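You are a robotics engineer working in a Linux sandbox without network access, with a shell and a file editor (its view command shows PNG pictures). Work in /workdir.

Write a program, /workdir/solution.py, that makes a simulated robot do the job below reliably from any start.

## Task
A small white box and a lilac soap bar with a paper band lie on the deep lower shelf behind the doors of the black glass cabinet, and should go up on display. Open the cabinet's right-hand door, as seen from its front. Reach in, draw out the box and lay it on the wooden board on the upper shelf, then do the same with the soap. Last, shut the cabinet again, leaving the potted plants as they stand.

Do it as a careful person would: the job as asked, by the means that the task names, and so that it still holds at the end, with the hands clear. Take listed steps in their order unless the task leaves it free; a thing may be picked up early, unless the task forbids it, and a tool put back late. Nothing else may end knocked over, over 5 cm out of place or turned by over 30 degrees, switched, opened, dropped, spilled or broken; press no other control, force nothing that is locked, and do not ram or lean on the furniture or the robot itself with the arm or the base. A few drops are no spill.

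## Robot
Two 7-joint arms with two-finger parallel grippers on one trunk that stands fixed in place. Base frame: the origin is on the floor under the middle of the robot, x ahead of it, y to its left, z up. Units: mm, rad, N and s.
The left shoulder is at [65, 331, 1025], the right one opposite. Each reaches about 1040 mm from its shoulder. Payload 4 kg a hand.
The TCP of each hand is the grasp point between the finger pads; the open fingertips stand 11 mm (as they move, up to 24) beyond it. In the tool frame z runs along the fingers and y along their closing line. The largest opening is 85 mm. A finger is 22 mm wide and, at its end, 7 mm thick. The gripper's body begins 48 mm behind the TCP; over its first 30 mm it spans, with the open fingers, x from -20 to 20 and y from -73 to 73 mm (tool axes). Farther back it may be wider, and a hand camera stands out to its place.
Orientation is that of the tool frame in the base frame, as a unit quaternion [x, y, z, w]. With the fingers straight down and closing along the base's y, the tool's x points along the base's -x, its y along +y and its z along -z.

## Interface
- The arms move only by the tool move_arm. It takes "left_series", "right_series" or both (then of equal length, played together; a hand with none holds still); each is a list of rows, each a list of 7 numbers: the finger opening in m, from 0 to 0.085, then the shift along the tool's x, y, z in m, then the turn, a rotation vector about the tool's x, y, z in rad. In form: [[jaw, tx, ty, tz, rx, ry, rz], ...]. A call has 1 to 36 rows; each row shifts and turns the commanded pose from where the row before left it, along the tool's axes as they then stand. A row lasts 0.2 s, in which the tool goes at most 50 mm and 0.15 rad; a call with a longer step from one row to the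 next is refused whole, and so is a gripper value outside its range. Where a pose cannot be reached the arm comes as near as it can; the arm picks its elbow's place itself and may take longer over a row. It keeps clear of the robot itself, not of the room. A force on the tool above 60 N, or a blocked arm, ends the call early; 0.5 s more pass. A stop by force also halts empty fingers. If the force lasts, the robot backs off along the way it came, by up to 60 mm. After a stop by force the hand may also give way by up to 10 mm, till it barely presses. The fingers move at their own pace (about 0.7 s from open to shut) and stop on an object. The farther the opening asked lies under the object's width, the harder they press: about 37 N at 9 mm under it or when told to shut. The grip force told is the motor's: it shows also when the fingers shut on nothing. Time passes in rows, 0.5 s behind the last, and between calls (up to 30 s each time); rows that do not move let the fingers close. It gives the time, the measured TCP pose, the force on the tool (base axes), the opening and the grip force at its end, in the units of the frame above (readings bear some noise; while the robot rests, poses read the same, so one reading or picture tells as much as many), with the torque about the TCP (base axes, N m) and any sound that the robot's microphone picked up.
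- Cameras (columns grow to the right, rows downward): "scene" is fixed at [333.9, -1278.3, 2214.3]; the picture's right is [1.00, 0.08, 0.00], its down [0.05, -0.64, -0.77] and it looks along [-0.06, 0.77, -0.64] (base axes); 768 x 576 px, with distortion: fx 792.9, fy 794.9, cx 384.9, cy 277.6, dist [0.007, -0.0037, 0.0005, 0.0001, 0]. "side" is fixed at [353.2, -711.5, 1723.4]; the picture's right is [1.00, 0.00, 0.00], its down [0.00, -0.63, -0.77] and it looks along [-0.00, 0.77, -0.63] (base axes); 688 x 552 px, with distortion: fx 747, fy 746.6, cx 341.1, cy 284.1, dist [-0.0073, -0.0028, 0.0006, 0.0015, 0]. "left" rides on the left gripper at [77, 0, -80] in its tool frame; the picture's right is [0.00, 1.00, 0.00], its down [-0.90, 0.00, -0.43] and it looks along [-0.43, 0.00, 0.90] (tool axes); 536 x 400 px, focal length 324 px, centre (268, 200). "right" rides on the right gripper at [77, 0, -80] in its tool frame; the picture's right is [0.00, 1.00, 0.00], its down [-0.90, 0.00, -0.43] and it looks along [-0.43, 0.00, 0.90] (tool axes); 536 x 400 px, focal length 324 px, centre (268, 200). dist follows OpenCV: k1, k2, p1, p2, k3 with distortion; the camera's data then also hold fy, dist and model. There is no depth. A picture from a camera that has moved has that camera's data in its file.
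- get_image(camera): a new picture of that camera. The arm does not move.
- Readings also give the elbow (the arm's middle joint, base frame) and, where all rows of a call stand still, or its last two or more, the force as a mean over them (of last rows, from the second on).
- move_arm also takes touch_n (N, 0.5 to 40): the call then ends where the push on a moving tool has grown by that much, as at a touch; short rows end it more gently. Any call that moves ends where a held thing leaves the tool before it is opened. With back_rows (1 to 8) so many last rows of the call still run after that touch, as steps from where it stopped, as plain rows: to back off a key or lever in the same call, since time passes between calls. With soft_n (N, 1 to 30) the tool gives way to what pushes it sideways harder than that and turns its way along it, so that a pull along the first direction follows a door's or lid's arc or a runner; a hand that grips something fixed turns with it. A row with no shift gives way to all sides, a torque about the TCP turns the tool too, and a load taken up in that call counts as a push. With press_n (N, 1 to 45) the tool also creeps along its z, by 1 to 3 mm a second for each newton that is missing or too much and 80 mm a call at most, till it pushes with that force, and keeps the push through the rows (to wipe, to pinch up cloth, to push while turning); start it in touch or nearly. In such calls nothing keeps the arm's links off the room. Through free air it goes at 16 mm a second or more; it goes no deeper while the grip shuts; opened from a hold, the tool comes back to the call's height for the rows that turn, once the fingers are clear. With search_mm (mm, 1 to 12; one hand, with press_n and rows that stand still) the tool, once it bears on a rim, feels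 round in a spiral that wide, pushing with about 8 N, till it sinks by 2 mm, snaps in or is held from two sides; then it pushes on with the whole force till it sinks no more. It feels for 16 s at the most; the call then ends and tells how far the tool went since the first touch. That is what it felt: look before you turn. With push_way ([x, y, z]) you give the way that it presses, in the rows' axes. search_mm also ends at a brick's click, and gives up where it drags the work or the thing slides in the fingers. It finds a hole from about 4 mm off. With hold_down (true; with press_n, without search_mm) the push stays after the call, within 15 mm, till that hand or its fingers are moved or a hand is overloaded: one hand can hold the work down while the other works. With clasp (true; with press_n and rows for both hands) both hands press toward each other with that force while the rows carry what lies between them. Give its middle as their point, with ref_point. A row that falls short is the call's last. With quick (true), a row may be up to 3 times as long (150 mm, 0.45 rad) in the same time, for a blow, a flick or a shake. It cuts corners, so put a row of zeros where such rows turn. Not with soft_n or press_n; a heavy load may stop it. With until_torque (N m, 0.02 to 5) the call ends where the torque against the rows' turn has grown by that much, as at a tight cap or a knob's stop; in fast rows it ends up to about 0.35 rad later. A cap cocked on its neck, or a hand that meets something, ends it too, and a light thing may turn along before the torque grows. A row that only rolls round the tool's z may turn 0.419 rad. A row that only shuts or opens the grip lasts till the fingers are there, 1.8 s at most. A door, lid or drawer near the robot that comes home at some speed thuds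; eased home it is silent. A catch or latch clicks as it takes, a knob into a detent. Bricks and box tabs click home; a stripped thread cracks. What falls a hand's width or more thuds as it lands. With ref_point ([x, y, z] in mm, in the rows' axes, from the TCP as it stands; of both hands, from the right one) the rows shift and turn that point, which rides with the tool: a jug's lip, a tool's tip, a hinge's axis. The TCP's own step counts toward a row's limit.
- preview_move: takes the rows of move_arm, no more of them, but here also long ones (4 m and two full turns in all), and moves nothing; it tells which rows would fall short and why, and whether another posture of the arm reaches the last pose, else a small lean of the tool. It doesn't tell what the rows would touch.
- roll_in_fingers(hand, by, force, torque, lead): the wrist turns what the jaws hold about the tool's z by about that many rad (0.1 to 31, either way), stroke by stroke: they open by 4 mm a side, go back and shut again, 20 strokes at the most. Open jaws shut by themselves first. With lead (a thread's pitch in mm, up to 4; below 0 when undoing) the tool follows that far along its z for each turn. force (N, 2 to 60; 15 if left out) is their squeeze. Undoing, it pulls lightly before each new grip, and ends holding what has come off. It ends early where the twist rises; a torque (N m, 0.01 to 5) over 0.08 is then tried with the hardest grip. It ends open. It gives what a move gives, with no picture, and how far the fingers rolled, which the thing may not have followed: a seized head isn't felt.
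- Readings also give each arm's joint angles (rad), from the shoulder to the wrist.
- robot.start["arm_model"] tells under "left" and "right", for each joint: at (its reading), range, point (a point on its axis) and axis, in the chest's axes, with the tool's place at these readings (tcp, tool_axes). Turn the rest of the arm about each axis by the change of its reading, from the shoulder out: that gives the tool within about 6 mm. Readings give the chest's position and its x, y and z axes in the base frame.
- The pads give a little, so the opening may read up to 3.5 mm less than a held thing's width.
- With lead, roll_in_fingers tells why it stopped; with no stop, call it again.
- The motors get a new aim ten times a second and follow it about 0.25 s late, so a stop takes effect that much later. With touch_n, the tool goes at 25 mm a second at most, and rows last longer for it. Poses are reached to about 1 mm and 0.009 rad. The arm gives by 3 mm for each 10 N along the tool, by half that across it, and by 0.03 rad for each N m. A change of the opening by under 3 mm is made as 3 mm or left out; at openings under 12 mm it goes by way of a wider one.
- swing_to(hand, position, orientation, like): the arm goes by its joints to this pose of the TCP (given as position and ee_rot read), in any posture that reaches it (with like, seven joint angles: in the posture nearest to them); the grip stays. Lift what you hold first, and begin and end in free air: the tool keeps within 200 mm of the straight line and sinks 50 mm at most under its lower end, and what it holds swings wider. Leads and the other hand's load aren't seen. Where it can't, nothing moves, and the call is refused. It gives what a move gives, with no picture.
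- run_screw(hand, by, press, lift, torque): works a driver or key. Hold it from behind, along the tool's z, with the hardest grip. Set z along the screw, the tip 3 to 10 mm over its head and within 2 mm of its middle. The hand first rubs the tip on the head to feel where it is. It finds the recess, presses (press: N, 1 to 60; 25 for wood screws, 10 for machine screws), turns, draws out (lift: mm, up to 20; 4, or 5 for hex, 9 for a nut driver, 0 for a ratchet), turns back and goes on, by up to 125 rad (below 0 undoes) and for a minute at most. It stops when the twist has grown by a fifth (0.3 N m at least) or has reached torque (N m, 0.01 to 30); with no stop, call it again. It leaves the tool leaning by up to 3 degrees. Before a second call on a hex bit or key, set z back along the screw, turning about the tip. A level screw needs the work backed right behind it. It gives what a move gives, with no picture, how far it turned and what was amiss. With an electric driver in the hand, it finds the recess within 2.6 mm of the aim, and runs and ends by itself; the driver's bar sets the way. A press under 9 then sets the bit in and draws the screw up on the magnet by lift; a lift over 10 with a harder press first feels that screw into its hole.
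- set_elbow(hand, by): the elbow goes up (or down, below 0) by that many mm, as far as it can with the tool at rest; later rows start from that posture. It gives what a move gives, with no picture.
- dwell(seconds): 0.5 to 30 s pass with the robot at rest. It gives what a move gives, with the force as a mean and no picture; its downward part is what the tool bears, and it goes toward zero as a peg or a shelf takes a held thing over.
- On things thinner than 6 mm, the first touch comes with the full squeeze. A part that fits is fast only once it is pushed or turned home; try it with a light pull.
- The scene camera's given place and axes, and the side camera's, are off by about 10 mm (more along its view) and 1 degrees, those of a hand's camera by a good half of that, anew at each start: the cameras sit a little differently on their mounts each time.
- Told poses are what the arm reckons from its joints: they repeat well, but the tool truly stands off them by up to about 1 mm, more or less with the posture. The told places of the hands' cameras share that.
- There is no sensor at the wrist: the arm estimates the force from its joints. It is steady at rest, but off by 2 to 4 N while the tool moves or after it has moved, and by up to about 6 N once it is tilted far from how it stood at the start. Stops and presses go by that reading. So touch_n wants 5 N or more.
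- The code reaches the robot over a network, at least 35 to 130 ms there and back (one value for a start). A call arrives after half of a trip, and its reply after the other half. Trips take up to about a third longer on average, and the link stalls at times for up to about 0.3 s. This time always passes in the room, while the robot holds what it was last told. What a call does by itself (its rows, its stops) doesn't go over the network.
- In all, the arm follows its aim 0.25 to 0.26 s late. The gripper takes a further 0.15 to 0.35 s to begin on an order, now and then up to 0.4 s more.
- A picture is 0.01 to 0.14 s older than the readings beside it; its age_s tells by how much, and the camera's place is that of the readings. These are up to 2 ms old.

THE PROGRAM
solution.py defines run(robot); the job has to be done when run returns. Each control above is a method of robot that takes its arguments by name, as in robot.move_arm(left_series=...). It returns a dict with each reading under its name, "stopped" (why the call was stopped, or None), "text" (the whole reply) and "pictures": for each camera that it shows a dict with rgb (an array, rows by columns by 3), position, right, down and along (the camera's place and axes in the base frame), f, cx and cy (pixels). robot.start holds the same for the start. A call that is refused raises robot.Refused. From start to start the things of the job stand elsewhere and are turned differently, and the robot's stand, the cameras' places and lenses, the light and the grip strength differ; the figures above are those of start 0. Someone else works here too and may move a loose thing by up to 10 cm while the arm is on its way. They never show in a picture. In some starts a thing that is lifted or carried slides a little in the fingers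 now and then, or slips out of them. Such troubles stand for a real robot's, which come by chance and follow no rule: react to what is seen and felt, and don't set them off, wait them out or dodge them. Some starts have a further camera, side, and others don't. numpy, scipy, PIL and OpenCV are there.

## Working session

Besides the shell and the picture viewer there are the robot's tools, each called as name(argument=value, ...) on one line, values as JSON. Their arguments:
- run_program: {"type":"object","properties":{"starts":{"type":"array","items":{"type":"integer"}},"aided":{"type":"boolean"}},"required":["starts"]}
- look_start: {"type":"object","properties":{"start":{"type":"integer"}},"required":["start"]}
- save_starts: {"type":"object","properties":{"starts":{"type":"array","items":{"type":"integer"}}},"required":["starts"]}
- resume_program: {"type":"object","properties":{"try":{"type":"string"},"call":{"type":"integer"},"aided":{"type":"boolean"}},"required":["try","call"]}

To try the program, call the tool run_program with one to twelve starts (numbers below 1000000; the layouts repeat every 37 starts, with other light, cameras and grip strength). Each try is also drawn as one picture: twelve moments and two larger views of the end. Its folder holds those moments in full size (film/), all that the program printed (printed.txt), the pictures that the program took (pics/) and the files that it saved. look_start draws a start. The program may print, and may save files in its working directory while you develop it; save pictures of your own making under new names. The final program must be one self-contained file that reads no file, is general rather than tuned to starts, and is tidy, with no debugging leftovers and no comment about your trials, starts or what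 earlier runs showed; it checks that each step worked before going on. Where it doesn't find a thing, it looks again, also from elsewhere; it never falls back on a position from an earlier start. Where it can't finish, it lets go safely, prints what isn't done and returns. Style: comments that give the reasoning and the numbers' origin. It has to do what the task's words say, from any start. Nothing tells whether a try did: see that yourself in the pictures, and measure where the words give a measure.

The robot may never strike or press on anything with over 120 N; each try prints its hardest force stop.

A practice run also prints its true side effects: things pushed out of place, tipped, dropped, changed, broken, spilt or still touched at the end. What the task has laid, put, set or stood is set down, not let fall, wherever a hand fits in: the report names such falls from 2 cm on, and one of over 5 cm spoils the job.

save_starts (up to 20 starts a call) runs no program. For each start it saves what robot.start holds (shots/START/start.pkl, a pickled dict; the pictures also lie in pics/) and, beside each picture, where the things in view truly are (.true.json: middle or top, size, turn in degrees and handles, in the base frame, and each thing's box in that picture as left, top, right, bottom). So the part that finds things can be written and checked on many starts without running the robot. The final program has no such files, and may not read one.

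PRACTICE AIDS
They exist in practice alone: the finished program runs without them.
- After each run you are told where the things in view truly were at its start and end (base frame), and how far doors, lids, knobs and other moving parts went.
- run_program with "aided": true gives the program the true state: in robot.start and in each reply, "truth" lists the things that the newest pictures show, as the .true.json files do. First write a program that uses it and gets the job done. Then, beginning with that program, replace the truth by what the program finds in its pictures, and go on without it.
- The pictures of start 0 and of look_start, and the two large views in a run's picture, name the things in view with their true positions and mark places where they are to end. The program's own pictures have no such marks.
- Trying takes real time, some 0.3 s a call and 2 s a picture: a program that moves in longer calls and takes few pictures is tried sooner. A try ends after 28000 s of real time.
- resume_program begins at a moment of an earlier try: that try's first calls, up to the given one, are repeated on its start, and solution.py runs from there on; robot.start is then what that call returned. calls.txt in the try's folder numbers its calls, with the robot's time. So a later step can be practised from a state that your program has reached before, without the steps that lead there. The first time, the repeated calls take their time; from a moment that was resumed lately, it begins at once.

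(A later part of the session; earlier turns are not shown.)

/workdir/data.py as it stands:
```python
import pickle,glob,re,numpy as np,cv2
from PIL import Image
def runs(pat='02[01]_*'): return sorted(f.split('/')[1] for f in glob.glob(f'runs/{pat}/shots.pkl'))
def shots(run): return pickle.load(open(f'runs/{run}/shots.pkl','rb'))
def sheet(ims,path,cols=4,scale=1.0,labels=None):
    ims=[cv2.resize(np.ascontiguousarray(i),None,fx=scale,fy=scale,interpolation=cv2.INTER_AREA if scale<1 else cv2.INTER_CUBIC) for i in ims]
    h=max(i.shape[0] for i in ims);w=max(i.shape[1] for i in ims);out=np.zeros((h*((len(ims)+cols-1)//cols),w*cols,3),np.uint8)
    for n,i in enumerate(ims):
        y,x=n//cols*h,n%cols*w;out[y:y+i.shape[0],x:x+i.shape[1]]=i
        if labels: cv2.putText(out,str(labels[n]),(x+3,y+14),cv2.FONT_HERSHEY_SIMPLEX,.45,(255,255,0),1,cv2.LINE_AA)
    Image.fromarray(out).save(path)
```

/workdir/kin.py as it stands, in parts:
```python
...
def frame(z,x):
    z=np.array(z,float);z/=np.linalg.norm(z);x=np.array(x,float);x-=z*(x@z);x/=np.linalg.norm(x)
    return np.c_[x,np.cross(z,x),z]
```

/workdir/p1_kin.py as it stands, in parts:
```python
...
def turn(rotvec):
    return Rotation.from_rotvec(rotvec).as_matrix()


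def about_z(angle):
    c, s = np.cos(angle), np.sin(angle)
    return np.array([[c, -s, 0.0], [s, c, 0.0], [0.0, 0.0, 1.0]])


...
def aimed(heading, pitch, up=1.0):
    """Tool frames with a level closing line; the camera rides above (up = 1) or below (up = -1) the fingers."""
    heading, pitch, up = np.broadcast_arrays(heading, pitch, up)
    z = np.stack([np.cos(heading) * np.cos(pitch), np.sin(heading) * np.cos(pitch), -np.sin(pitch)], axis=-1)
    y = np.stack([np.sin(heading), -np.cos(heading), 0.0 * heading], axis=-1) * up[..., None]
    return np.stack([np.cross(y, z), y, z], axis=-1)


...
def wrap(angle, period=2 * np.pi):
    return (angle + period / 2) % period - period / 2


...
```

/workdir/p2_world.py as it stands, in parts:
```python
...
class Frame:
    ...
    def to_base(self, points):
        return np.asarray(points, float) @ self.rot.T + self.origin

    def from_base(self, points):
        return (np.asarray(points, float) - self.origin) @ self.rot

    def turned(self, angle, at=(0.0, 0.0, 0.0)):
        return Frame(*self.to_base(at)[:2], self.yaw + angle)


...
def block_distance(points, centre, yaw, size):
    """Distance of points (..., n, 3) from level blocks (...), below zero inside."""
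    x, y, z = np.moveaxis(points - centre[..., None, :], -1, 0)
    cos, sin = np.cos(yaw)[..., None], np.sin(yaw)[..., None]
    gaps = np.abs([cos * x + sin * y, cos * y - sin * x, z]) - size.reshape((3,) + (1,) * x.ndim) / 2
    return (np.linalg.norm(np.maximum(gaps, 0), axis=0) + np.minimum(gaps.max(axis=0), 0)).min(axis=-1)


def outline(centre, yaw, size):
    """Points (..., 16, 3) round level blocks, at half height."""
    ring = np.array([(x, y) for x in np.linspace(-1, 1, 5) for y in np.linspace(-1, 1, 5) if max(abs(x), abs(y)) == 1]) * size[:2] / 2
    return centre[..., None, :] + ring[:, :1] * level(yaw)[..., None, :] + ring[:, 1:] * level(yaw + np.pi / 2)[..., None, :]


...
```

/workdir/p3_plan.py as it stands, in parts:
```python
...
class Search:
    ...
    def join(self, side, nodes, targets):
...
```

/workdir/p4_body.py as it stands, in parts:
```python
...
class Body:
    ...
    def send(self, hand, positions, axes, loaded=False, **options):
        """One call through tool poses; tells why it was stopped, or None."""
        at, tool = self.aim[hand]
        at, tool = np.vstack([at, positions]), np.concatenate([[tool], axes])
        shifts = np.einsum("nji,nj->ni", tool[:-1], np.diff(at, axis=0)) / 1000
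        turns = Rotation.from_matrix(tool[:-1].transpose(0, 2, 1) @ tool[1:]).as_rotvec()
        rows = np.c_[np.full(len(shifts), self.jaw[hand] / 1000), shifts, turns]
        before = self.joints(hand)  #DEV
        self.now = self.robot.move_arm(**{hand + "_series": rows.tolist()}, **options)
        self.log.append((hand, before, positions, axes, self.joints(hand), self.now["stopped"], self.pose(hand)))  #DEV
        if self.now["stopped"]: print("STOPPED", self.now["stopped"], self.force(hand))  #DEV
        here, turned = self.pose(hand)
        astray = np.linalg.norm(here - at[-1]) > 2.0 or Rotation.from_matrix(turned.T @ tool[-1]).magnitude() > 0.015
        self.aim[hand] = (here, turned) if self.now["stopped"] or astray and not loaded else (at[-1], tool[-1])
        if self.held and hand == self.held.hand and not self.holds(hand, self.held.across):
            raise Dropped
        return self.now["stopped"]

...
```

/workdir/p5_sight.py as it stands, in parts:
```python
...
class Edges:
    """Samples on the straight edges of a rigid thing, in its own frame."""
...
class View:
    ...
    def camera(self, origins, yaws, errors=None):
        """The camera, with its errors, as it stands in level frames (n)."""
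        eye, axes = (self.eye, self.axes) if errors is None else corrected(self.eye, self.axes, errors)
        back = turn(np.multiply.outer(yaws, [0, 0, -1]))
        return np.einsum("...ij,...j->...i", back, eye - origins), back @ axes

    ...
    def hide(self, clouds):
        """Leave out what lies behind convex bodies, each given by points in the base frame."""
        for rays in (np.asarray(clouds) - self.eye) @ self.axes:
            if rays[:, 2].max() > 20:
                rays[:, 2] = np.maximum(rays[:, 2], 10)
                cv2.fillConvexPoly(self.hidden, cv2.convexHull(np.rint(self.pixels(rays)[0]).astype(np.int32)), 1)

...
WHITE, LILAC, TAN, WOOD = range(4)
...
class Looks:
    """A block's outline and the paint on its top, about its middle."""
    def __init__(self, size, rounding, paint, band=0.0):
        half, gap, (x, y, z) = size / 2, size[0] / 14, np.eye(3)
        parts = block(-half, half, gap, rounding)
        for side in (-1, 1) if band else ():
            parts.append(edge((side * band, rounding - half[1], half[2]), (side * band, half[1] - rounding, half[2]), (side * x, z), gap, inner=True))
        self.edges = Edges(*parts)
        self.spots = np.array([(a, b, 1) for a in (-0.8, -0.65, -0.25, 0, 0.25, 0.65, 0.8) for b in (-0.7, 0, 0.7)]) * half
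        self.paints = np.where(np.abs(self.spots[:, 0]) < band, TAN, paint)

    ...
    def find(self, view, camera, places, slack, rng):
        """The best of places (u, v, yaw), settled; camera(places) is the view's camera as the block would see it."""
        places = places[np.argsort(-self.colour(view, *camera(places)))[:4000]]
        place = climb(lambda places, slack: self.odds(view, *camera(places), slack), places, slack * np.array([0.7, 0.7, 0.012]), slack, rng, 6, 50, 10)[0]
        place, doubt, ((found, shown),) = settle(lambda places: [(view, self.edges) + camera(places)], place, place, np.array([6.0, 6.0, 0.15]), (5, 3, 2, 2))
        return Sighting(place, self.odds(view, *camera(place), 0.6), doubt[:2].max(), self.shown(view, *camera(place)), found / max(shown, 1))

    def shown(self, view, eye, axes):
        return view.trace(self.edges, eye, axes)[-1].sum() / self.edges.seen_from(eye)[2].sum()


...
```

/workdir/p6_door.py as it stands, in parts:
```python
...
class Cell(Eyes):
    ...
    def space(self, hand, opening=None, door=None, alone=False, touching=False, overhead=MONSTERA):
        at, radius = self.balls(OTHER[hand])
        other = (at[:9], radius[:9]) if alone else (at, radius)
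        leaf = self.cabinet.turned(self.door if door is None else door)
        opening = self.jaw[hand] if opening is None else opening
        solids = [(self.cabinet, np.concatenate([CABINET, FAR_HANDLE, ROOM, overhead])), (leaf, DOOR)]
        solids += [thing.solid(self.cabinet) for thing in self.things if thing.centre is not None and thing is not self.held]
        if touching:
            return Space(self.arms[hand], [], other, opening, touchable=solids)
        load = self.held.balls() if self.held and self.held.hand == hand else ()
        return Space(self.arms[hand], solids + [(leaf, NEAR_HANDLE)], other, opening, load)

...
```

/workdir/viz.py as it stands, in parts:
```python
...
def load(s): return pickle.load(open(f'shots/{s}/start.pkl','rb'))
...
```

View /workdir/start0/pics/000_side.png

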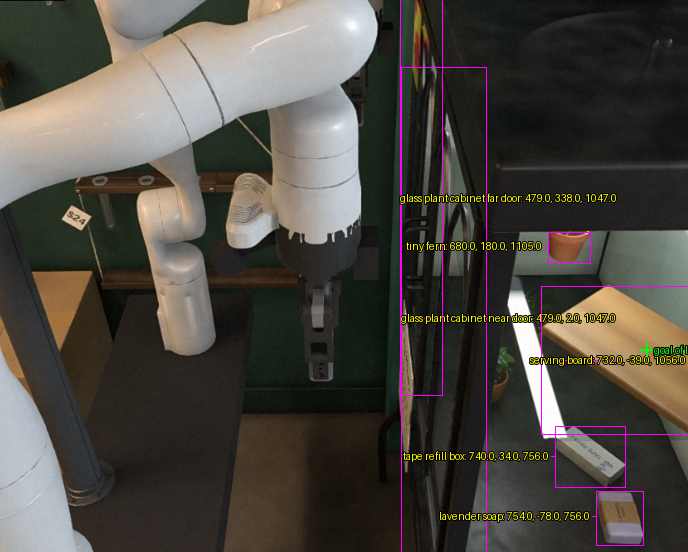

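```bash
cd /workdir && python3 -c "
import data
S=[s for s in data.shots('021_start5') if s['tag']=='look']
print(len(S))
data.sheet([s['pic']['rgb'] for s in S[:20]],'tmp/s.png',5,0.6,[f'{i} {s[\"held\"] and s[\"held\"][0]}' for i,s in enumerate(S)])
"; cat runs/021_start5/printed.txt | cut -c1-170 | head -90
```

```text
18
coverage {'left': np.int64(162), 'right': np.int64(57)}
  path right share 1.0 rounds 3 cost 1543 t 0.0
way 90.0 [ 0.785 -1.    -0.058]
handle 8.1 [ 0.6 -3.6 -0.9]
door 4.0 [-0.5 -3.3 -1.2] 8.1 [ 0.  -0.1  0. ] {}
door 27.7 [-0.1 -3.9 -1.2] 8.1 [ 0.  -0.1  0. ] {}
door 48.5 [-0.4 -4.9 -1.1] 8.1 [ 0.  -0.3  0. ] {}
door 69.2 [ 1.3 -4.4  0.2] 8.1 [ 0.  -0.6  0. ] {}
door 90.0 [ 1.4 -1.9 -7.4] 8.1 [ 0.  -0.8  0. ] {}
  path left share 1.0 rounds 5 cost 1673 t 31.4
  path left share 1.0 rounds 36 cost 1380 t 44.8
  plans [None, None, 483]
  drag box [261. 235. 756.] -50 to [278. 227. 756.] -22 spread 43.0
   pressing [-0.2  1.2  4.2]
   now [275. 226. 756.] -28.0
  plans [None, 251]
  drag box [275. 226. 756.] -28 to [160. 162. 756.] -27 spread 27.0
  path left share 1.0 rounds 0 cost 570 t 73.6
   pressing [-0.1  2.7  4. ]
   now [158. 161. 756.] -27.0
  plans [59]
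  grasp box [158. 161. 756.] -27 heading -26 skew -1 along -8 open 70 
  path left share 1.0 rounds 53 cost 2681 t 85.8
   elbow -97 miss 9
   elbow -22 miss 11
  clamp 34.1030303030303 39.2 19.2
picked box 105.5
  path left share 1.0 rounds 5 cost 1037 t 105.5
   rows 21 miss 85 [-0.01 -0.1  -0.09  0.    0.01  0.05  0.12] [ 1.59  1.64  1.48  2.24  0.44 -1.49 -1.58]
  path left share 1.0 rounds 20 cost 1070 t 111.0
   elbow -42 miss 9
  lay at [ 251.  185. 1076.] -11.0 cost 96.0
  down [-1.3  0.9  3.3] [ 243.2  186.3 1087.5]
laid box [ 251.  185. 1076.] -11.000000000000004 125.6
  path left share 1.0 rounds 34 cost 3468 t 125.6
   elbow 55 miss 12
   elbow 20 miss 9
  plans [76]
  grasp soap [262. 116. 756.] 73 heading -17 skew 0 along -9 open 85 across
  clamp 68.36363636363636 74.7 23.6
picked soap 154.8
  lay at [ 179.  124. 1076.] 89.0 cost 42.0
  down [-1.6  1.6  0. ] [ 169.9  123.1 1087.9]
laid soap [ 179.  124. 1076.] 89.00000000000001 169.4
make way 397
  path left share 1.0 rounds 18 cost 1183 t 171.6
door 66.8 [-1.2 -4.5 -3. ] 8.1 [ 0.  -0.8 -0.7] {}
door 43.6 [-1.9 -3.3 -1.1] 8.1 [ 0.  -1.  -0.7] {}
door 23.3 [-1.7 -4.5 -1. ] 8.1 [ 0.  -1.  -0.7] {}
door 3.0 [-1.8 -1.9  0. ] 8.1 [ 0.  -1.3 -0.7] {}
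door 0.8 [-0.7 -2.4 -1.8] 8.1 [ 0.  -1.3 -0.7] {}
door -1.0 [-7.2 -7.  -0.7] 8.1 [ 0.  -1.3 -0.7] {'heard': 'click'}
```

View /workdir/tmp/s.png

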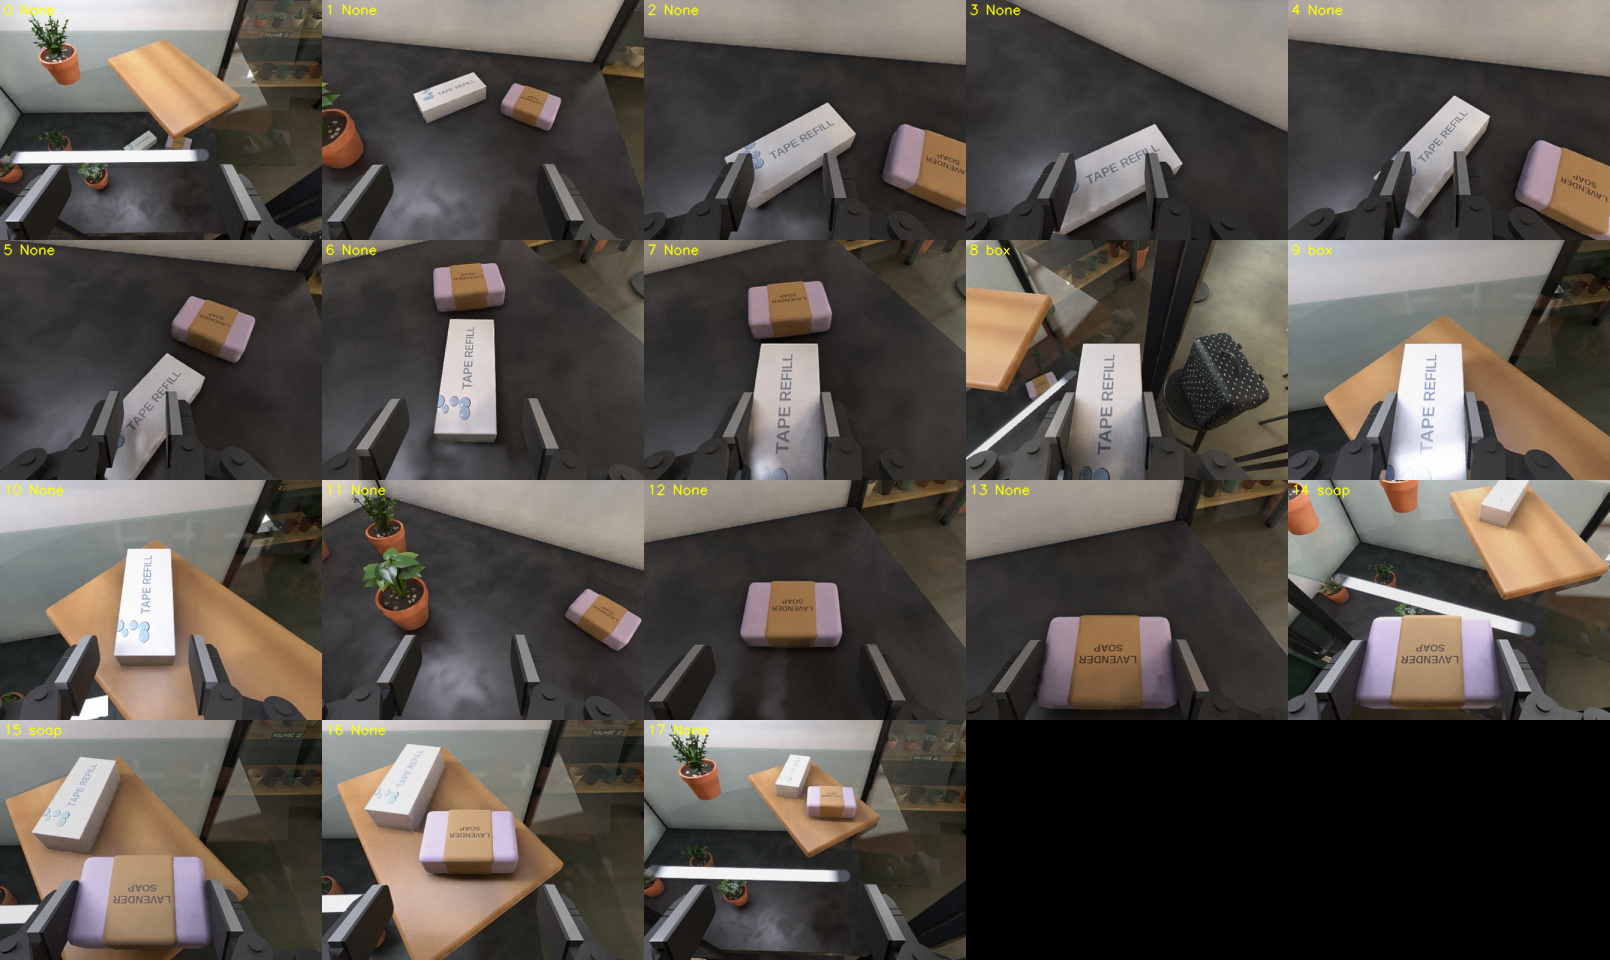

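```bash
cd /workdir && grep -h -B1 "clamp" runs/02[012]_*/printed.txt | grep -E "clamp" | awk '{printf "%.1f %s %s | ", $2,$3,$4}'; echo; grep -h "down" runs/021_*/printed.txt | cut -c1-60 | head -30; grep -n -i -A3 "drop" runs/021_start24/printed.txt | cut -c1-400; ls runs/021_start24; grep -n "0.036\|0.037\|0.041\|0.034" runs/021_start5/calls.txt | cut -c1-200 | head
```

```text
34.1 39.2 14.9 | 40.4 50.0 27.4 | 34.1 39.2 15.1 | 68.4 74.9 21.6 | 37.3 39.5 7.8 | 37.3 39.5 9.5 | 68.4 74.9 27.7 | 37.3 39.7 9.1 | 43.3 49.9 33.8 | 34.1 39.2 12.7 | 68.3 75.2 21.3 | 37.3 39.4 7.6 | 43.5 50.0 22.5 | 34.1 39.1 15.7 | 40.2 49.9 29.2 | 40.1 49.9 28.8 | 60.8 61.1 0.0 | 60.7 61.1 0.0 | 60.7 61.1 0.1 | 60.7 61.1 0.2 | 60.7 61.1 0.0 | 60.7 61.1 0.0 | 60.7 61.1 0.1 | 60.7 61.1 0.1 | 60.7 61.1 0.0 | 37.3 39.6 10.3 | 43.4 49.9 39.5 | 34.1 39.2 19.2 | 68.4 74.7 23.6 | 37.3 39.6 7.1 | 68.4 75.1 30.4 | 37.3 39.6 6.8 | 43.4 50.0 25.6 | 37.3 39.6 6.1 | 43.4 50.1 27.8 | 
  down [-0.6  1.5  3.8] [ 280.7   93.9 1087.6]
  down [-1.2  2.3  3.8] [ 220.3  167.1 1088.3]
  down [0.2 1.2 0.8] [ 251.518   95.106 1092.7  ]
  down [0.  1.4 2.1] [ 275.842  185.333 1101.6  ]
  down [ 1.5 -0.5  0.1] [ 280.   157.6 1088.2]
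  down [ 0.  -0.3  0.2] [ 191.9  151.5 1088.2]
  down [0.7 1.6 4.2] [ 291.7  194.6 1088.4]
  down [0.9 2.2 2.9] [ 197.3  168.4 1089.3]
  down [-1.2 -1.7  0.6] [ 100.4  113.4 1098.4]
  down [-0.1 -3.2 -0.2] [ 182.   159.  1092.9]
  down [1.2 2.4 3.5] [ 239.921  107.268 1087.4  ]
  down [-0.7  1.2  3.7] [ 168.079   96.379 1088.2  ]
  down [-2.2  1.4  2.5] [ 123.39   183.494 1087.8  ]
  down [-1.3  0.9  3.3] [ 243.2  186.3 1087.5]
  down [-1.6  1.6  0. ] [ 169.9  123.1 1087.9]
  down [-1.2  1.4  4.4] [  94.7   92.  1089. ]
  down [0.5 1.6 6.8] [ 200.7  125.  1088.3]
  down [-0.4  0.1  1.3] [ 285.7  156.1 1092.2]
  down [-0.7  0.   0.2] [ 174.9  163.2 1090.5]
  down [ 2.2 -1.5  0.6] [ 199.616  104.44  1089.1  ]
  down [ 2.9 -2.1  0. ] [ 221.819  201.172 1087.4  ]
38:DROPPED at [-29.769 143.331 819.4  ] t: 150.1
39-left_position: [541.6, 156.3, 819.4]
40-left_ee_rot: [0.812, 0.323, 0.451, -0.179]
41-left_ft_force: [-1.2, 1.3, 1.5]
--
65:DROPPED at [-26.729 162.352 816.8  ] t: 163.6
66-left_position: [530.3, 171.9, 816.8]
67-left_ee_rot: [0.809, 0.33, 0.452, -0.181]
68-left_ft_force: [0.3, 1.7, 0.4]
calls.txt
film
film.png
log.pkl
pics
printed.txt
shots.pkl
solution.py
```

```bash
cd /workdir && python3 -c "
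import data,json
for r in ['021_start24','021_start8']:
  S=[s for s in data.shots(r) if s['held']]
  for s in S[:2]:
    print(s['held'],[t for t in s['truth'] if s['held'][0] in t['name']])
"; head -5 runs/021_start5/calls.txt | cut -c1-200
```

```text
('box', (array([  9.03916402,   0.        , -12.5       ]), np.float64(0.0))) [{'name': 'tape refill box', 'centre': [523.0, 180.0, 1124.0], 'size': [100.0, 40.0, 26.0], 'yaw': -137.0, 'tilt': 0, 'foot_top_z': [1111.0, 1138.0]}]
('box', (array([  9.03916402,   0.        , -12.5       ]), np.float64(0.0))) [{'name': 'tape refill box', 'centre': [739.0, 313.0, 1095.0], 'size': [100.0, 40.0, 26.0], 'yaw': -164.0, 'tilt': 0, 'foot_top_z': [1082.0, 1108.0]}]
('box', (array([  8.98621899,   0.        , -12.5       ]), np.float64(0.0))) [{'name': 'tape refill box', 'centre': [493.0, 131.0, 1125.0], 'size': [100.0, 40.0, 26.0], 'yaw': -178.0, 'tilt': 0, 'foot_top_z': [1111.0, 1138.0]}]
('box', (array([  8.98621899,   0.        , -12.5       ]), np.float64(0.0))) [{'name': 'tape refill box', 'centre': [788.0, 138.0, 1089.0], 'size': [100.0, 40.0, 26.0], 'yaw': -175.0, 'tilt': 4, 'foot_top_z': [1073.0, 1106.0]}]
1 3.3 s move_arm
2 8.7 s move_arm
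3 13.5 s move_arm
4 13.6 s get_image
5 14.9 s move_arm
```

```bash
cd /workdir && cp p7_shelf.py old/p7_shelf_v1.py && cat > p7_things.py <<'EOF'
from p6_door import *

PITCH = np.radians(32)
GRIP_HEIGHT = 25.5
CORNERS = np.array(list(np.ndindex(2, 2, 2))) - 0.5
SHELF_PLACES = np.stack(np.meshgrid(np.arange(25, 400, 12), np.arange(15, 400, 12), np.arange(18) * np.pi / 18), axis=-1).reshape(-1, 3)


class Thing:
    """A block that lies level in the cabinet. Its centre and yaw are in the cabinet's frame; the centre is None while unknown."""

    def __init__(self, name, size, rounding=0.5, paint=WHITE, band=0.0, squeeze=0.0):
        self.name, self.squeeze = name, squeeze
        self.flat, self.on_side = (Looks(np.array(size, float)[order], rounding, paint, band) for order in ([0, 1, 2], [0, 2, 1]))
        self.looks, self.fallen, self.centre, self.yaw = self.flat, False, None, 0.0

    @property
    def size(self):
        return self.looks.size

    @property
    def foot(self):
        return self.centre[2] - self.size[2] / 2

    @property
    def top(self):
        return self.centre[2] + self.size[2] / 2

    def solid(self, cabinet):
        half = self.size / 2
        return cabinet.turned(self.yaw, self.centre), np.array([[-half, half]]) + [0, 0, self.centre[2]]

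    def corners(self, margin=0.0):
        return (CORNERS * (self.size + 2 * margin)) @ about_z(self.yaw).T + self.centre

    def distance(self, points):
        return block_distance(points, self.centre, np.asarray(self.yaw), self.size)

    def inset(self, points):
        """How far inside the outline, seen from above, all of the points (..., n, 3) lie."""
        return (self.size[:2] / 2 - np.abs((points - self.centre) @ about_z(self.yaw))[..., :2]).min(axis=(-1, -2))

    def is_near(self, centre, yaw, slack):
        return self.centre is not None and np.linalg.norm(self.centre - centre) < slack and abs(wrap(self.yaw - yaw, np.pi)) < 0.08


class Load:
    """A thing in the fingers. The pads leave it a place (ahead, up, tilt), taken from the TCP with the tool at PITCH."""

    def __init__(self, thing, hand, across, along):
        self.thing, self.hand, self.skew, self.width = thing, hand, across * np.pi / 2, thing.size[0 if across else 1]
        self.place = np.array([-along, thing.size[2] / 2 - GRIP_HEIGHT, 0.0])
        self.opening = min(85.0, self.width + 16)

    def pose(self, places):
        """The thing's middle and axes in the tool frame."""
        tool = aimed(0.0, PITCH)
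        return places[..., :2] @ tool[[0, 2]], tool.T @ turn(places[..., 2:] * [0, 1, 0]) @ about_z(self.skew)

    def in_tool(self, points):
        middle, axes = self.pose(self.place)
        return points @ axes.T + middle

    def reach(self):
        """How far the thing stands out ahead of the TCP, and how far it or the fingertips hang below it."""
        corners = self.in_tool(CORNERS * self.thing.size) @ aimed(0.0, PITCH).T
        return corners[:, 0].max(), max(-corners[:, 2].min(), GRIP_HEIGHT - 2)

    def balls(self):
        size = self.thing.size
        ring = outline(np.zeros(3), np.zeros(()), np.maximum(size - size[2] + 6, 1))
        return np.c_[self.in_tool(ring), np.full(len(ring), size[2] / 2 + 2)]


class Watcher(Cell):
    """Keeps track of the loose things with a hand's camera."""

    def __init__(self, robot):
        super().__init__(robot)
        self.box = Thing("box", (100, 40, 26), squeeze=10.0)
        self.soap = Thing("soap", (74.5, 50, 26), 3.7, LILAC, band=18.0, squeeze=24.0)
        self.board = Thing("board", (219, 139.2, 14), 3.5, WOOD)
        self.things = [self.box, self.soap, self.board]

    def camera_for(self, view, height):
        """Gives the view's camera in the frames of blocks at places (u, v, yaw) with their middle at a height."""
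        return lambda places: view.camera(self.cabinet.to_base(places * [1, 1, 0] + [0, 0, height]), places[..., 2] + self.cabinet.yaw)

    def fit(self, view, looks, foot, places, slack):
        height = foot + looks.size[2] / 2
        sighting = looks.find(view, self.camera_for(view, height), places, slack, self.rng)
        return sighting, looks, np.r_[sighting.place[:2], height]

    def search_shelf(self, view, thing, upper):
        """The likeliest place for a thing on one of the shelves. What has fallen may lie on its side."""
        fits = []
        for looks in (thing.flat, thing.on_side) if thing.fallen else (thing.flat,):
            fit = self.fit(view, looks, UPPER if thing is self.board else BOARD_TOP if upper else LOWER, SHELF_PLACES, 9.0)
            if upper and thing is not self.board and self.board.centre is not None and self.board.inset(fit[2][None]) < 0:
                fit = self.fit(view, looks, UPPER, SHELF_PLACES, 9.0)
            fits.append(fit)
        return max(fits, key=lambda fit: fit[0].odds)

    def sight(self, view, thing, upper):
        """Bring a thing's place up to date: it is found anew, confirmed, lost, or out of sight and left as it was."""
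        best = self.search_shelf(view, thing, upper)
        sure = best[0].odds > 40 and best[0].shown > 0.4 and best[0].found > 0.78 and best[0].doubt < 2
        near = None
        if thing.centre is not None and (thing.centre[2] > UPPER) == upper:
            place = np.r_[thing.centre[:2], thing.yaw]
            near = self.fit(view, thing.looks, thing.foot, place + self.rng.normal(size=(300, 3)) * [3, 3, 0.04], 3.0)
            if not sure or best[0].odds < near[0].odds + 10:
                best, sure = near, near[0].odds > 15 and near[0].found > 0.65
                if sure and near[0].doubt > 2:
                    print("    ", thing.name, "glimpsed", near[0])  #DEV
                    return
                if not sure and thing.looks.shown(view, *self.camera_for(view, thing.centre[2])(place)) > 0.3:
                    print("    ", thing.name, "LOST", near[0])  #DEV
                    thing.centre = None
        self.note(thing, best, near, sure)  #DEV
        if sure:
            thing.looks, thing.centre, thing.yaw = best[1], best[2], wrap(best[0].place[2], np.pi)

    def note(self, *args):  #DEV
        pass  #DEV

    def sight_load(self, view):
        """Measure how far the held thing has slid and tilted between the pads, then blank it out."""
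        load, (at, tool) = self.held, self.pose(self.held.hand)

        def camera(places):
            middle, axes = load.pose(places)
            back = np.swapaxes(axes, -1, -2)
            return np.einsum("...ij,...j->...i", back, (view.eye - at) @ tool - middle), back @ tool.T @ view.axes

        places = load.place + self.rng.normal(size=(2000, 3)) * [12, 10, 0.15]
        sighting = load.thing.looks.find(view, camera, places, 3.0, self.rng)
        self.note(load, sighting)  #DEV
        if sighting.odds > 25 and sighting.found > 0.7 and sighting.doubt < 3:
            load.place = sighting.place
        view.hide([load.in_tool(CORNERS * (load.thing.size + 8)) @ tool.T + at])

    def look(self, hand):
        """Take a picture and go through the things on the camera's side of the glass shelf."""
        view = self.view(hand)
        upper, loose = view.eye[2] > UPPER + 60, [self.box, self.soap]
        if self.held:
            self.sight_load(view)
            loose.remove(self.held.thing)
        if upper:
            hidden = view.hidden.copy()
            for thing in loose:
                if thing.centre is not None and thing.centre[2] > UPPER:
                    view.hide([self.cabinet.to_base(thing.corners(3.0))])
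            self.sight(view, self.board, upper)
            view.hidden = hidden
        for thing in loose:
            self.sight(view, thing, upper)
EOF
python3 - <<'EOF'
import re
s=open('/workdir/p5_sight.py').read()
s=s.replace("        self.edges = Edges(*parts)\n        self.spots","        self.size, self.edges = size, Edges(*parts)\n        self.spots")
open('/workdir/p5_sight.py','w').write(s)
s=open('/workdir/p6_door.py').read()
s=s.replace(" if thing.centre is not None and thing is not self.held]"," if thing.centre is not None]")
open('/workdir/p6_door.py','w').write(s)
s=open('/workdir/p4_body.py').read()
s=s.replace("self.held.across","self.held.width")
open('/workdir/p4_body.py','w').write(s)
EOF
cat > replay.py <<'EOF'
"""Replays the look pictures of aided runs (020/021) through Watcher.look."""
import sys,time,data,viz
from p7_things import *
np.set_printoptions(suppress=True,linewidth=200,precision=2)
class Rep:
    def __init__(s,k): s.start=viz.load(k)
    def get_image(s,camera): return {'pictures':{camera:s.pic}}
class W(Watcher):
    def note(s,thing,*a): s.notes.append((thing,)+a)
def setup(w,sh):
    w.now=dict(w.now);h=sh['hand'];w.robot.pic=sh['pic']
    w.now[h+'_position']=sh['pose'][0];w.now[h+'_ee_rot']=Rotation.from_matrix(sh['pose'][1]).as_quat();w.now[h+'_width']=sh['width']
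    for k in sh['q']: w.now[k+'_joint angles']=sh['q'][k]
def truth(w,sh):
    return {t['name'].split()[-1]:(w.cabinet.from_base(t['centre']),wrap(np.radians(t['yaw'])-w.cabinet.yaw,np.pi),t) for t in sh['truth'] if t['name'].split()[-1] in('box','soap','board')}
if __name__=='__main__':
  for r in sys.argv[1:]:
    S=data.shots(r);w=W(Rep(int(r[9:])));w.cabinet=Frame(*S[0]['cab']);w.jaw['right']=8;t0=time.time()
    for i,sh in enumerate(S):
        setup(w,sh);h=sh['hand']
        if sh['tag']=='start': w.view(h);continue
        if sh['tag']!='look': continue
        T=truth(w,sh)
        if sh['held']:
            th=getattr(w,sh['held'][0]);off,skew=sh['held'][1]
            if not w.held: w.held=Load(th,h,bool(skew),-off[0]);th.centre=None
        else:
            if w.held and w.held.thing.name in T and T[w.held.thing.name][0][2]>1000:
                th=w.held.thing;th.centre,th.yaw=T[th.name][0]+[3,2,0],T[th.name][1];th.centre[2]=1076
            w.held=None
        w.notes=[];w.look(h);out=[]
        for n in w.notes:
            if isinstance(n[0],Load):
                t=T.get(n[0].thing.name);p,R=sh['pose'];loc=((np.array(t[2]['centre'])-p)@R)@aimed(0.,PITCH).T
                out.append('LOAD %s est %s tilt %.1f true %s tilt %d odds %.0f f %.2f d %.1f'%(n[0].thing.name,n[1].place[:2].round(1),np.degrees(n[1].place[2]),loc[[0,2]].round(1),t[2]['tilt'],n[1].odds,n[1].found,n[1].doubt))
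        for th in w.things:
            t=T.get(th.name)
            if w.held and th is w.held.thing: continue
            if t is None: continue
            same=(t[0][2]>1000)==(w.cabinet.from_base(sh['pic']['position'])[2]>UPPER+60)
            if not same: continue
            n=[n for n in w.notes if n[0] is th];q='' if not n else 'odds %.0f sh %.2f f %.2f d %.1f'%(n[0][1][0].odds,n[0][1][0].shown,n[0][1][0].found,n[0][1][0].doubt)
            if th.centre is None: out.append(f'{th.name} NONE true {t[0].round()} {q}');continue
            e=th.centre-t[0];ea=np.degrees(wrap(th.yaw-t[1],np.pi))
            if np.abs(e).max()>4 or abs(ea)>2.5: out.append(f'{th.name} err {e.round(1)} {ea:.1f} {q}')
        if out: print(r[:3],r[9:],i,' | '.join(out))
    print(r,'cpu %.0f'%(time.time()-t0),flush=True)
EOF
export OMP_NUM_THREADS=1; (python3 replay.py 021_start0 021_start1 021_start10 021_start13 021_start2 021_start24 020_start13 > tmp/ra.txt 2>&1 &  python3 replay.py 021_start28 021_start34 021_start5 021_start6 021_start8 021_start9 020_start20 > tmp/rb.txt 2>&1; wait); cat tmp/ra.txt tmp/rb.txt | grep -v mount | cut -c1-220
```

```text
     box LOST Sighting(place=array([253.23, 191.82,  -0.82]), odds=np.float64(-38.36182403564453), doubt=np.float64(0.43739700751551247), shown=np.float64(0.6666666666666666), found=np.float64(0.1875))
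021 0 6 box NONE true [205. 249. 756.] odds -38 sh 0.67 f 0.19 d 0.4
     box LOST Sighting(place=array([198.48, 171.4 ,  -0.45]), odds=np.float64(26.73363494873047), doubt=np.float64(0.25631770696945955), shown=np.float64(0.4791666666666667), found=np.float64(0.6086956521739131))
021 0 12 box NONE true [187. 175. 770.] odds 27 sh 0.48 f 0.61 d 0.3
021 0 13 LOAD box est [ 11.  -12.8] tilt 2.7 true [  9.  -11.8] tilt 0 odds 36 f 0.94 d 2.0
021 0 14 LOAD box est [ 11.3 -12. ] tilt 4.8 true [  8.5 -12.2] tilt 0 odds 38 f 1.00 d 1.9
     soap LOST Sighting(place=array([290.97,  85.16,   1.51]), odds=np.float64(46.11726760864258), doubt=np.float64(0.13630586532024938), shown=np.float64(0.9428571428571428), found=np.float64(0.5151515151515151))
021 0 18 soap NONE true [282.  88. 770.] odds 46 sh 0.94 f 0.52 d 0.1
021 0 19 LOAD soap est [ 11.9 -13.7] tilt 1.5 true [ 11.9 -12.9] tilt 0 odds 112 f 0.95 d 0.3
021 0 20 LOAD soap est [ 12.  -13.3] tilt 1.8 true [ 11.4 -12.6] tilt 0 odds 96 f 0.93 d 0.3
021_start0 cpu 10
021 1 4 board err [-4.9 -1.8  0. ] -0.1 odds 65 sh 1.00 f 0.98 d 0.5
021 1 5 box err [-4.1 -2.9  0. ] -0.3 odds 119 sh 1.00 f 1.00 d 0.3
021 1 9 box err [  9.1  -5.9 -14. ] -0.2 odds 33 sh 0.60 f 0.67 d 0.3
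021 1 13 box err [  9.5   0.5 -14. ] 1.0 odds 30 sh 0.53 f 0.70 d 0.3
021 1 14 LOAD box est [ 11.3 -19.9] tilt -4.3 true [ 10.4 -17.6] tilt 4 odds 36 f 0.94 d 0.9 | board err [-4.5 -3.3  0. ] 0.5 odds 60 sh 0.65 f 0.97 d 0.4
021 1 15 LOAD box est [ 11.6 -20.6] tilt -4.5 true [  9.9 -17.7] tilt 4 odds 37 f 1.00 d 0.8
     soap LOST Sighting(place=array([277.83,  98.27,   1.24]), odds=np.float64(64.32144927978516), doubt=np.float64(0.13410787419936263), shown=np.float64(0.8857142857142857), found=np.float64(0.6451612903225806))
021 1 19 soap NONE true [276. 101. 763.] odds 64 sh 0.89 f 0.65 d 0.1
021 1 20 LOAD soap est [  8.9 -22.2] tilt 6.0 true [  8.7 -21.2] tilt 4 odds 109 f 0.98 d 0.3
021 1 21 LOAD soap est [  8.3 -27.9] tilt 9.4 true [  8.1 -26.3] tilt 8 odds 119 f 0.98 d 0.3
021 1 23 soap err [-4.6 -2.5  0. ] -0.1 odds 132 sh 1.00 f 0.99 d 0.6
021_start1 cpu 11
     box LOST Sighting(place=array([276.65, 216.44,   0.03]), odds=np.float64(20.070755004882812), doubt=np.float64(0.27443599629221843), shown=np.float64(0.5416666666666666), found=np.float64(0.5))
021 10 7 box NONE true [270. 216. 769.] odds 20 sh 0.54 f 0.50 d 0.3
021 10 8 LOAD box est [ 18.1 -15. ] tilt -0.7 true [ 17.4 -13.3] tilt 0 odds 45 f 1.00 d 0.7
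021 10 9 LOAD box est [ 18.1 -15.5] tilt -1.0 true [ 16.4 -12.6] tilt 0 odds 47 f 1.00 d 0.7
     soap LOST Sighting(place=array([235.75, 159.14,   0.34]), odds=np.float64(14.32735800743103), doubt=np.float64(0.18210075842127874), shown=np.float64(0.7142857142857143), found=np.float64(0.4423076923076923))
021 10 15 soap NONE true [232. 158. 770.] odds 14 sh 0.71 f 0.44 d 0.2
021 10 16 LOAD soap est [ 11.8 -20.8] tilt -4.4 true [  7.4 -12.6] tilt 0 odds 61 f 0.77 d 0.7
021 10 17 LOAD soap est [  9.6 -16.6] tilt -0.5 true [  8.  -12.9] tilt 0 odds 64 f 0.97 d 0.7
021_start10 cpu 9
     box LOST Sighting(place=array([144.92, 117.18,   0.06]), odds=np.float64(23.06838846206665), doubt=np.float64(0.2500821728250193), shown=np.float64(0.55), found=np.float64(0.5909090909090909))
021 13 11 box NONE true [133. 118. 769.] odds 23 sh 0.55 f 0.59 d 0.3
021 13 12 LOAD box est [ 11.9 -12.9] tilt 3.1 true [  8.9 -12.2] tilt 0 odds 35 f 0.94 d 2.0
021 13 13 LOAD box est [ 12.2 -13.7] tilt 2.6 true [  9.8 -12.4] tilt 0 odds 39 f 1.00 d 1.9
     soap LOST Sighting(place=array([308.79,  99.39,   0.98]), odds=np.float64(48.69469165802002), doubt=np.float64(0.11440976775515455), shown=np.float64(0.9285714285714286), found=np.float64(0.5692307692307692))
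021 13 19 soap NONE true [305. 104. 769.] odds 49 sh 0.93 f 0.57 d 0.1
021 13 20 LOAD soap est [  8.5 -19.7] tilt -1.8 true [  3.7 -13.4] tilt 0 odds 78 f 0.78 d 0.4
021 13 21 LOAD soap est [  5.3 -13.8] tilt -1.8 true [  4.  -13.7] tilt 0 odds 73 f 0.84 d 0.3
021_start13 cpu 11
     box LOST Sighting(place=array([251.6 , 214.24,  -0.02]), odds=np.float64(26.340919494628906), doubt=np.float64(0.28705720250816125), shown=np.float64(0.5), found=np.float64(0.65))
021 2 7 box NONE true [241. 215. 769.] odds 26 sh 0.50 f 0.65 d 0.3
021 2 8 LOAD box est [ 11.7 -28.6] tilt -10.6 true [ 10.1 -24. ] tilt 6 odds 32 f 1.00 d 0.9
021 2 9 LOAD box est [ 11.  -26.9] tilt -6.6 true [  9.7 -24.4] tilt 6 odds 40 f 1.00 d 0.9
021 2 11 soap err [-4.5 -0.6  0. ] -0.1 odds 129 sh 1.00 f 0.93 d 0.2
     soap LOST Sighting(place=array([259.94,  96.06,   0.08]), odds=np.float64(22.238590240478516), doubt=np.float64(0.19113586305084584), shown=np.float64(0.6), found=np.float64(0.46511627906976744))
021 2 13 soap NONE true [258.  95. 770.] odds 22 sh 0.60 f 0.47 d 0.2
021 2 14 LOAD soap est [  9.5 -20.4] tilt -5.9 true [  7.2 -14.2] tilt 0 odds 65 f 0.92 d 0.9
021 2 15 LOAD soap est [  8.7 -18.9] tilt -4.6 true [  8.  -16.1] tilt 3 odds 68 f 0.97 d 0.6
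021_start2 cpu 8
     box LOST Sighting(place=array([254.42, 204.62,  -0.02]), odds=np.float64(17.824363231658936), doubt=np.float64(0.36630562231455477), shown=np.float64(0.6666666666666666), found=np.float64(0.4666666666666667))
021 24 9 box NONE true [243. 203. 770.] odds 18 sh 0.67 f 0.47 d 0.4
021 24 10 LOAD box est [ 12.1 -11.9] tilt 2.0 true [  9.7 -12.1] tilt 0 odds 34 f 0.94 d 2.3
021 24 11 LOAD box est [ 12.6 -13.3] tilt 1.2 true [ 10.5 -12. ] tilt 0 odds 39 f 1.00 d 2.2
     soap LOST Sighting(place=array([310.36, 121.28,   0.04]), odds=np.float64(26.70197296142578), doubt=np.float64(0.3106952978818406), shown=np.float64(0.8714285714285714), found=np.float64(0.4098360655737705))
021 24 15 soap NONE true [305. 124. 769.] odds 27 sh 0.87 f 0.41 d 0.3
     soap LOST Sighting(place=array([ 57.24, 142.65,  -0.  ]), odds=np.float64(-88.12317657470703), doubt=np.float64(5.999987424184486), shown=np.float64(0.9285714285714286), found=np.float64(0.1076923076923077))
021 24 20 soap NONE true [-49. 151.  81.] odds -88 sh 0.93 f 0.11 d 6.0
021_start24 cpu 18
Traceback (most recent call last):
  File "/workdir/replay.py", line 18, in <module>
    S=data.shots(r);w=W(Rep(int(r[9:])));w.cabinet=Frame(*S[0]['cab']);w.jaw['right']=8;t0=time.time()
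                                                          ~^^^
IndexError: list index out of range
     box LOST Sighting(place=array([213.19, 161.45,  -0.37]), odds=np.float64(28.591147422790527), doubt=np.float64(0.2638529988297147), shown=np.float64(0.5208333333333334), found=np.float64(0.56))
021 28 9 box NONE true [204. 168. 770.] odds 29 sh 0.52 f 0.56 d 0.3
021 28 10 LOAD box est [  9.3 -11.9] tilt 3.9 true [  8.4 -12.2] tilt 0 odds 37 f 1.00 d 2.3
021 28 11 LOAD box est [ 12.5 -11.8] tilt 5.3 true [  9.3 -12.4] tilt 0 odds 39 f 1.00 d 2.3
     soap LOST Sighting(place=array([274.43, 118.8 ,   0.07]), odds=np.float64(19.50135040283203), doubt=np.float64(0.21898824609294212), shown=np.float64(0.8428571428571429), found=np.float64(0.4406779661016949))
021 28 17 soap NONE true [268. 117. 770.] odds 20 sh 0.84 f 0.44 d 0.2
021 28 18 LOAD soap est [ 10.9 -13.9] tilt -0.5 true [ 10.7 -12.5] tilt 0 odds 90 f 0.96 d 0.3
021 28 19 LOAD soap est [ 10.9 -14. ] tilt -0.3 true [ 11.3 -11.9] tilt 0 odds 90 f 1.00 d 0.3
021_start28 cpu 10
021_start34 cpu 1
021 5 11 box err [  8.1  -4.8 -14. ] 0.2 odds 29 sh 0.47 f 0.68 d 0.2
021 5 12 LOAD box est [  8.9 -15.1] tilt -0.7 true [  7.5 -12.2] tilt 0 odds 33 f 1.00 d 1.9
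021 5 13 LOAD box est [  9.4 -14.5] tilt 2.0 true [  8.  -11.7] tilt 0 odds 36 f 1.00 d 1.9
     soap LOST Sighting(place=array([261.9 , 116.64,   1.27]), odds=np.float64(38.72315979003906), doubt=np.float64(0.12324878612671365), shown=np.float64(0.8857142857142857), found=np.float64(0.532258064516129))
021 5 17 soap NONE true [262. 117. 769.] odds 39 sh 0.89 f 0.53 d 0.1
021 5 18 LOAD soap est [  9.1 -13. ] tilt 3.2 true [  8.5 -12.3] tilt 1 odds 90 f 0.93 d 0.3 | box err [-5.   0.2  0. ] 0.8 odds 70 sh 0.75 f 0.97 d 0.7
021 5 19 LOAD soap est [  9.2 -13.5] tilt 3.0 true [  9.5 -11.1] tilt 0 odds 101 f 1.00 d 0.3 | box err [-4.8 -1.6  0. ] 1.0 odds 66 sh 0.92 f 0.84 d 0.3 | board err [-4.7 -1.1  0. ] -0.0 odds 31 sh 0.54 f 0.68 d 0.5
021 5 21 box err [-4.1 -0.   0. ] 0.6 odds 104 sh 1.00 f 0.96 d 0.7
021_start5 cpu 10
021 6 7 soap err [-2.1  1.8  0. ] -3.8 odds 41 sh 0.27 f 1.00 d 0.3
021 6 11 box err [  8.3  -1.7 -13. ] 3.1 odds 29 sh 0.53 f 0.67 d 0.3
021 6 12 LOAD box est [  8.9 -15.5] tilt -0.1 true [  8.3 -13.3] tilt 0 odds 32 f 1.00 d 2.3
021 6 13 LOAD box est [  9.4 -18.2] tilt -3.1 true [  8.8 -13.4] tilt 0 odds 33 f 1.00 d 1.1
     soap LOST Sighting(place=array([269.63,  86.59,   1.32]), odds=np.float64(43.67259216308594), doubt=np.float64(0.1445247293904868), shown=np.float64(0.9285714285714286), found=np.float64(0.515625))
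021 6 17 soap NONE true [263.  87. 769.] odds 44 sh 0.93 f 0.52 d 0.1
021 6 18 LOAD soap est [ 12.4 -14.5] tilt 1.8 true [ 12.1 -12.8] tilt 0 odds 102 f 0.98 d 0.3
021 6 19 LOAD soap est [ 12.6 -13.7] tilt 3.6 true [ 12.  -14.2] tilt 0 odds 94 f 0.96 d 0.4
021_start6 cpu 10
     box LOST Sighting(place=array([170.22, 153.  ,   0.21]), odds=np.float64(33.82374954223633), doubt=np.float64(0.4904166030510032), shown=np.float64(0.525), found=np.float64(0.5714285714285714))
021 8 11 box NONE true [159. 148. 769.] odds 34 sh 0.53 f 0.57 d 0.5
021 8 12 LOAD box est [ 10.3 -14. ] tilt 1.5 true [  9.5 -12.7] tilt 0 odds 36 f 1.00 d 1.9
021 8 13 LOAD box est [ 14.4 -28.9] tilt -20.0 true [  8.8 -17.7] tilt 4 odds 45 f 0.90 d 0.8
     soap LOST Sighting(place=array([289.2 , 120.92,   0.07]), odds=np.float64(26.705060958862305), doubt=np.float64(0.18485672392755498), shown=np.float64(0.8571428571428571), found=np.float64(0.48333333333333334))
021 8 19 soap NONE true [285. 122. 769.] odds 27 sh 0.86 f 0.48 d 0.2
021 8 20 LOAD soap est [ 14.3 -19.8] tilt -7.4 true [ 10.5 -12.9] tilt 3 odds 70 f 0.91 d 0.4
021 8 21 LOAD soap est [ 16.4 -23.3] tilt -10.3 true [ 10.9 -13.7] tilt 3 odds 72 f 0.75 d 0.3
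021_start8 cpu 11
021 9 11 box err [  8.5   1.  -14. ] 0.5 odds 27 sh 0.47 f 0.68 d 0.3
021 9 12 LOAD box est [  8.2 -13. ] tilt 4.4 true [  8.5 -13.4] tilt 0 odds 32 f 0.94 d 2.2
021 9 13 LOAD box est [  8.5 -13.8] tilt 4.2 true [  7.5 -13.6] tilt 0 odds 36 f 1.00 d 2.2
     soap LOST Sighting(place=array([315.35,  84.65,  -0.69]), odds=np.float64(27.22787094116211), doubt=np.float64(0.1660205039305286), shown=np.float64(0.8428571428571429), found=np.float64(0.423728813559322))
021 9 17 soap NONE true [310.  89. 770.] odds 27 sh 0.84 f 0.42 d 0.2
021 9 18 LOAD soap est [ 14.4 -23.7] tilt -8.6 true [ 10.  -11.9] tilt 0 odds 70 f 0.80 d 0.4
021 9 19 LOAD soap est [  9.6 -15. ] tilt -1.9 true [  9.4 -11.9] tilt 0 odds 87 f 1.00 d 0.3
021_start9 cpu 10
     box LOST Sighting(place=array([262.81, 239.68,  -1.15]), odds=np.float64(-36.61628580093384), doubt=np.float64(0.915821131993282), shown=np.float64(0.6666666666666666), found=np.float64(0.34375))
020 20 3 box NONE true [211. 247. 756.] odds -37 sh 0.67 f 0.34 d 0.9
020 20 5 soap err [-4.2 -0.6  0. ] -0.9 odds 143 sh 1.00 f 0.97 d 0.2
020 20 11 LOAD box est [  9.8 -13.6] tilt 2.9 true [  8.9 -12.7] tilt 0 odds 35 f 1.00 d 1.7
020 20 12 LOAD box est [ 10.1 -14.4] tilt 2.6 true [  9.1 -12.5] tilt 0 odds 35 f 1.00 d 1.7
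020 20 16 LOAD soap est [  7.3 -17.3] tilt -3.3 true [  6.2 -12.4] tilt 0 odds 53 f 1.00 d 0.8
020 20 17 LOAD soap est [  6.6 -16.4] tilt 0.4 true [  6.1 -13.6] tilt 0 odds 59 f 1.00 d 0.9
020_start20 cpu 10
```

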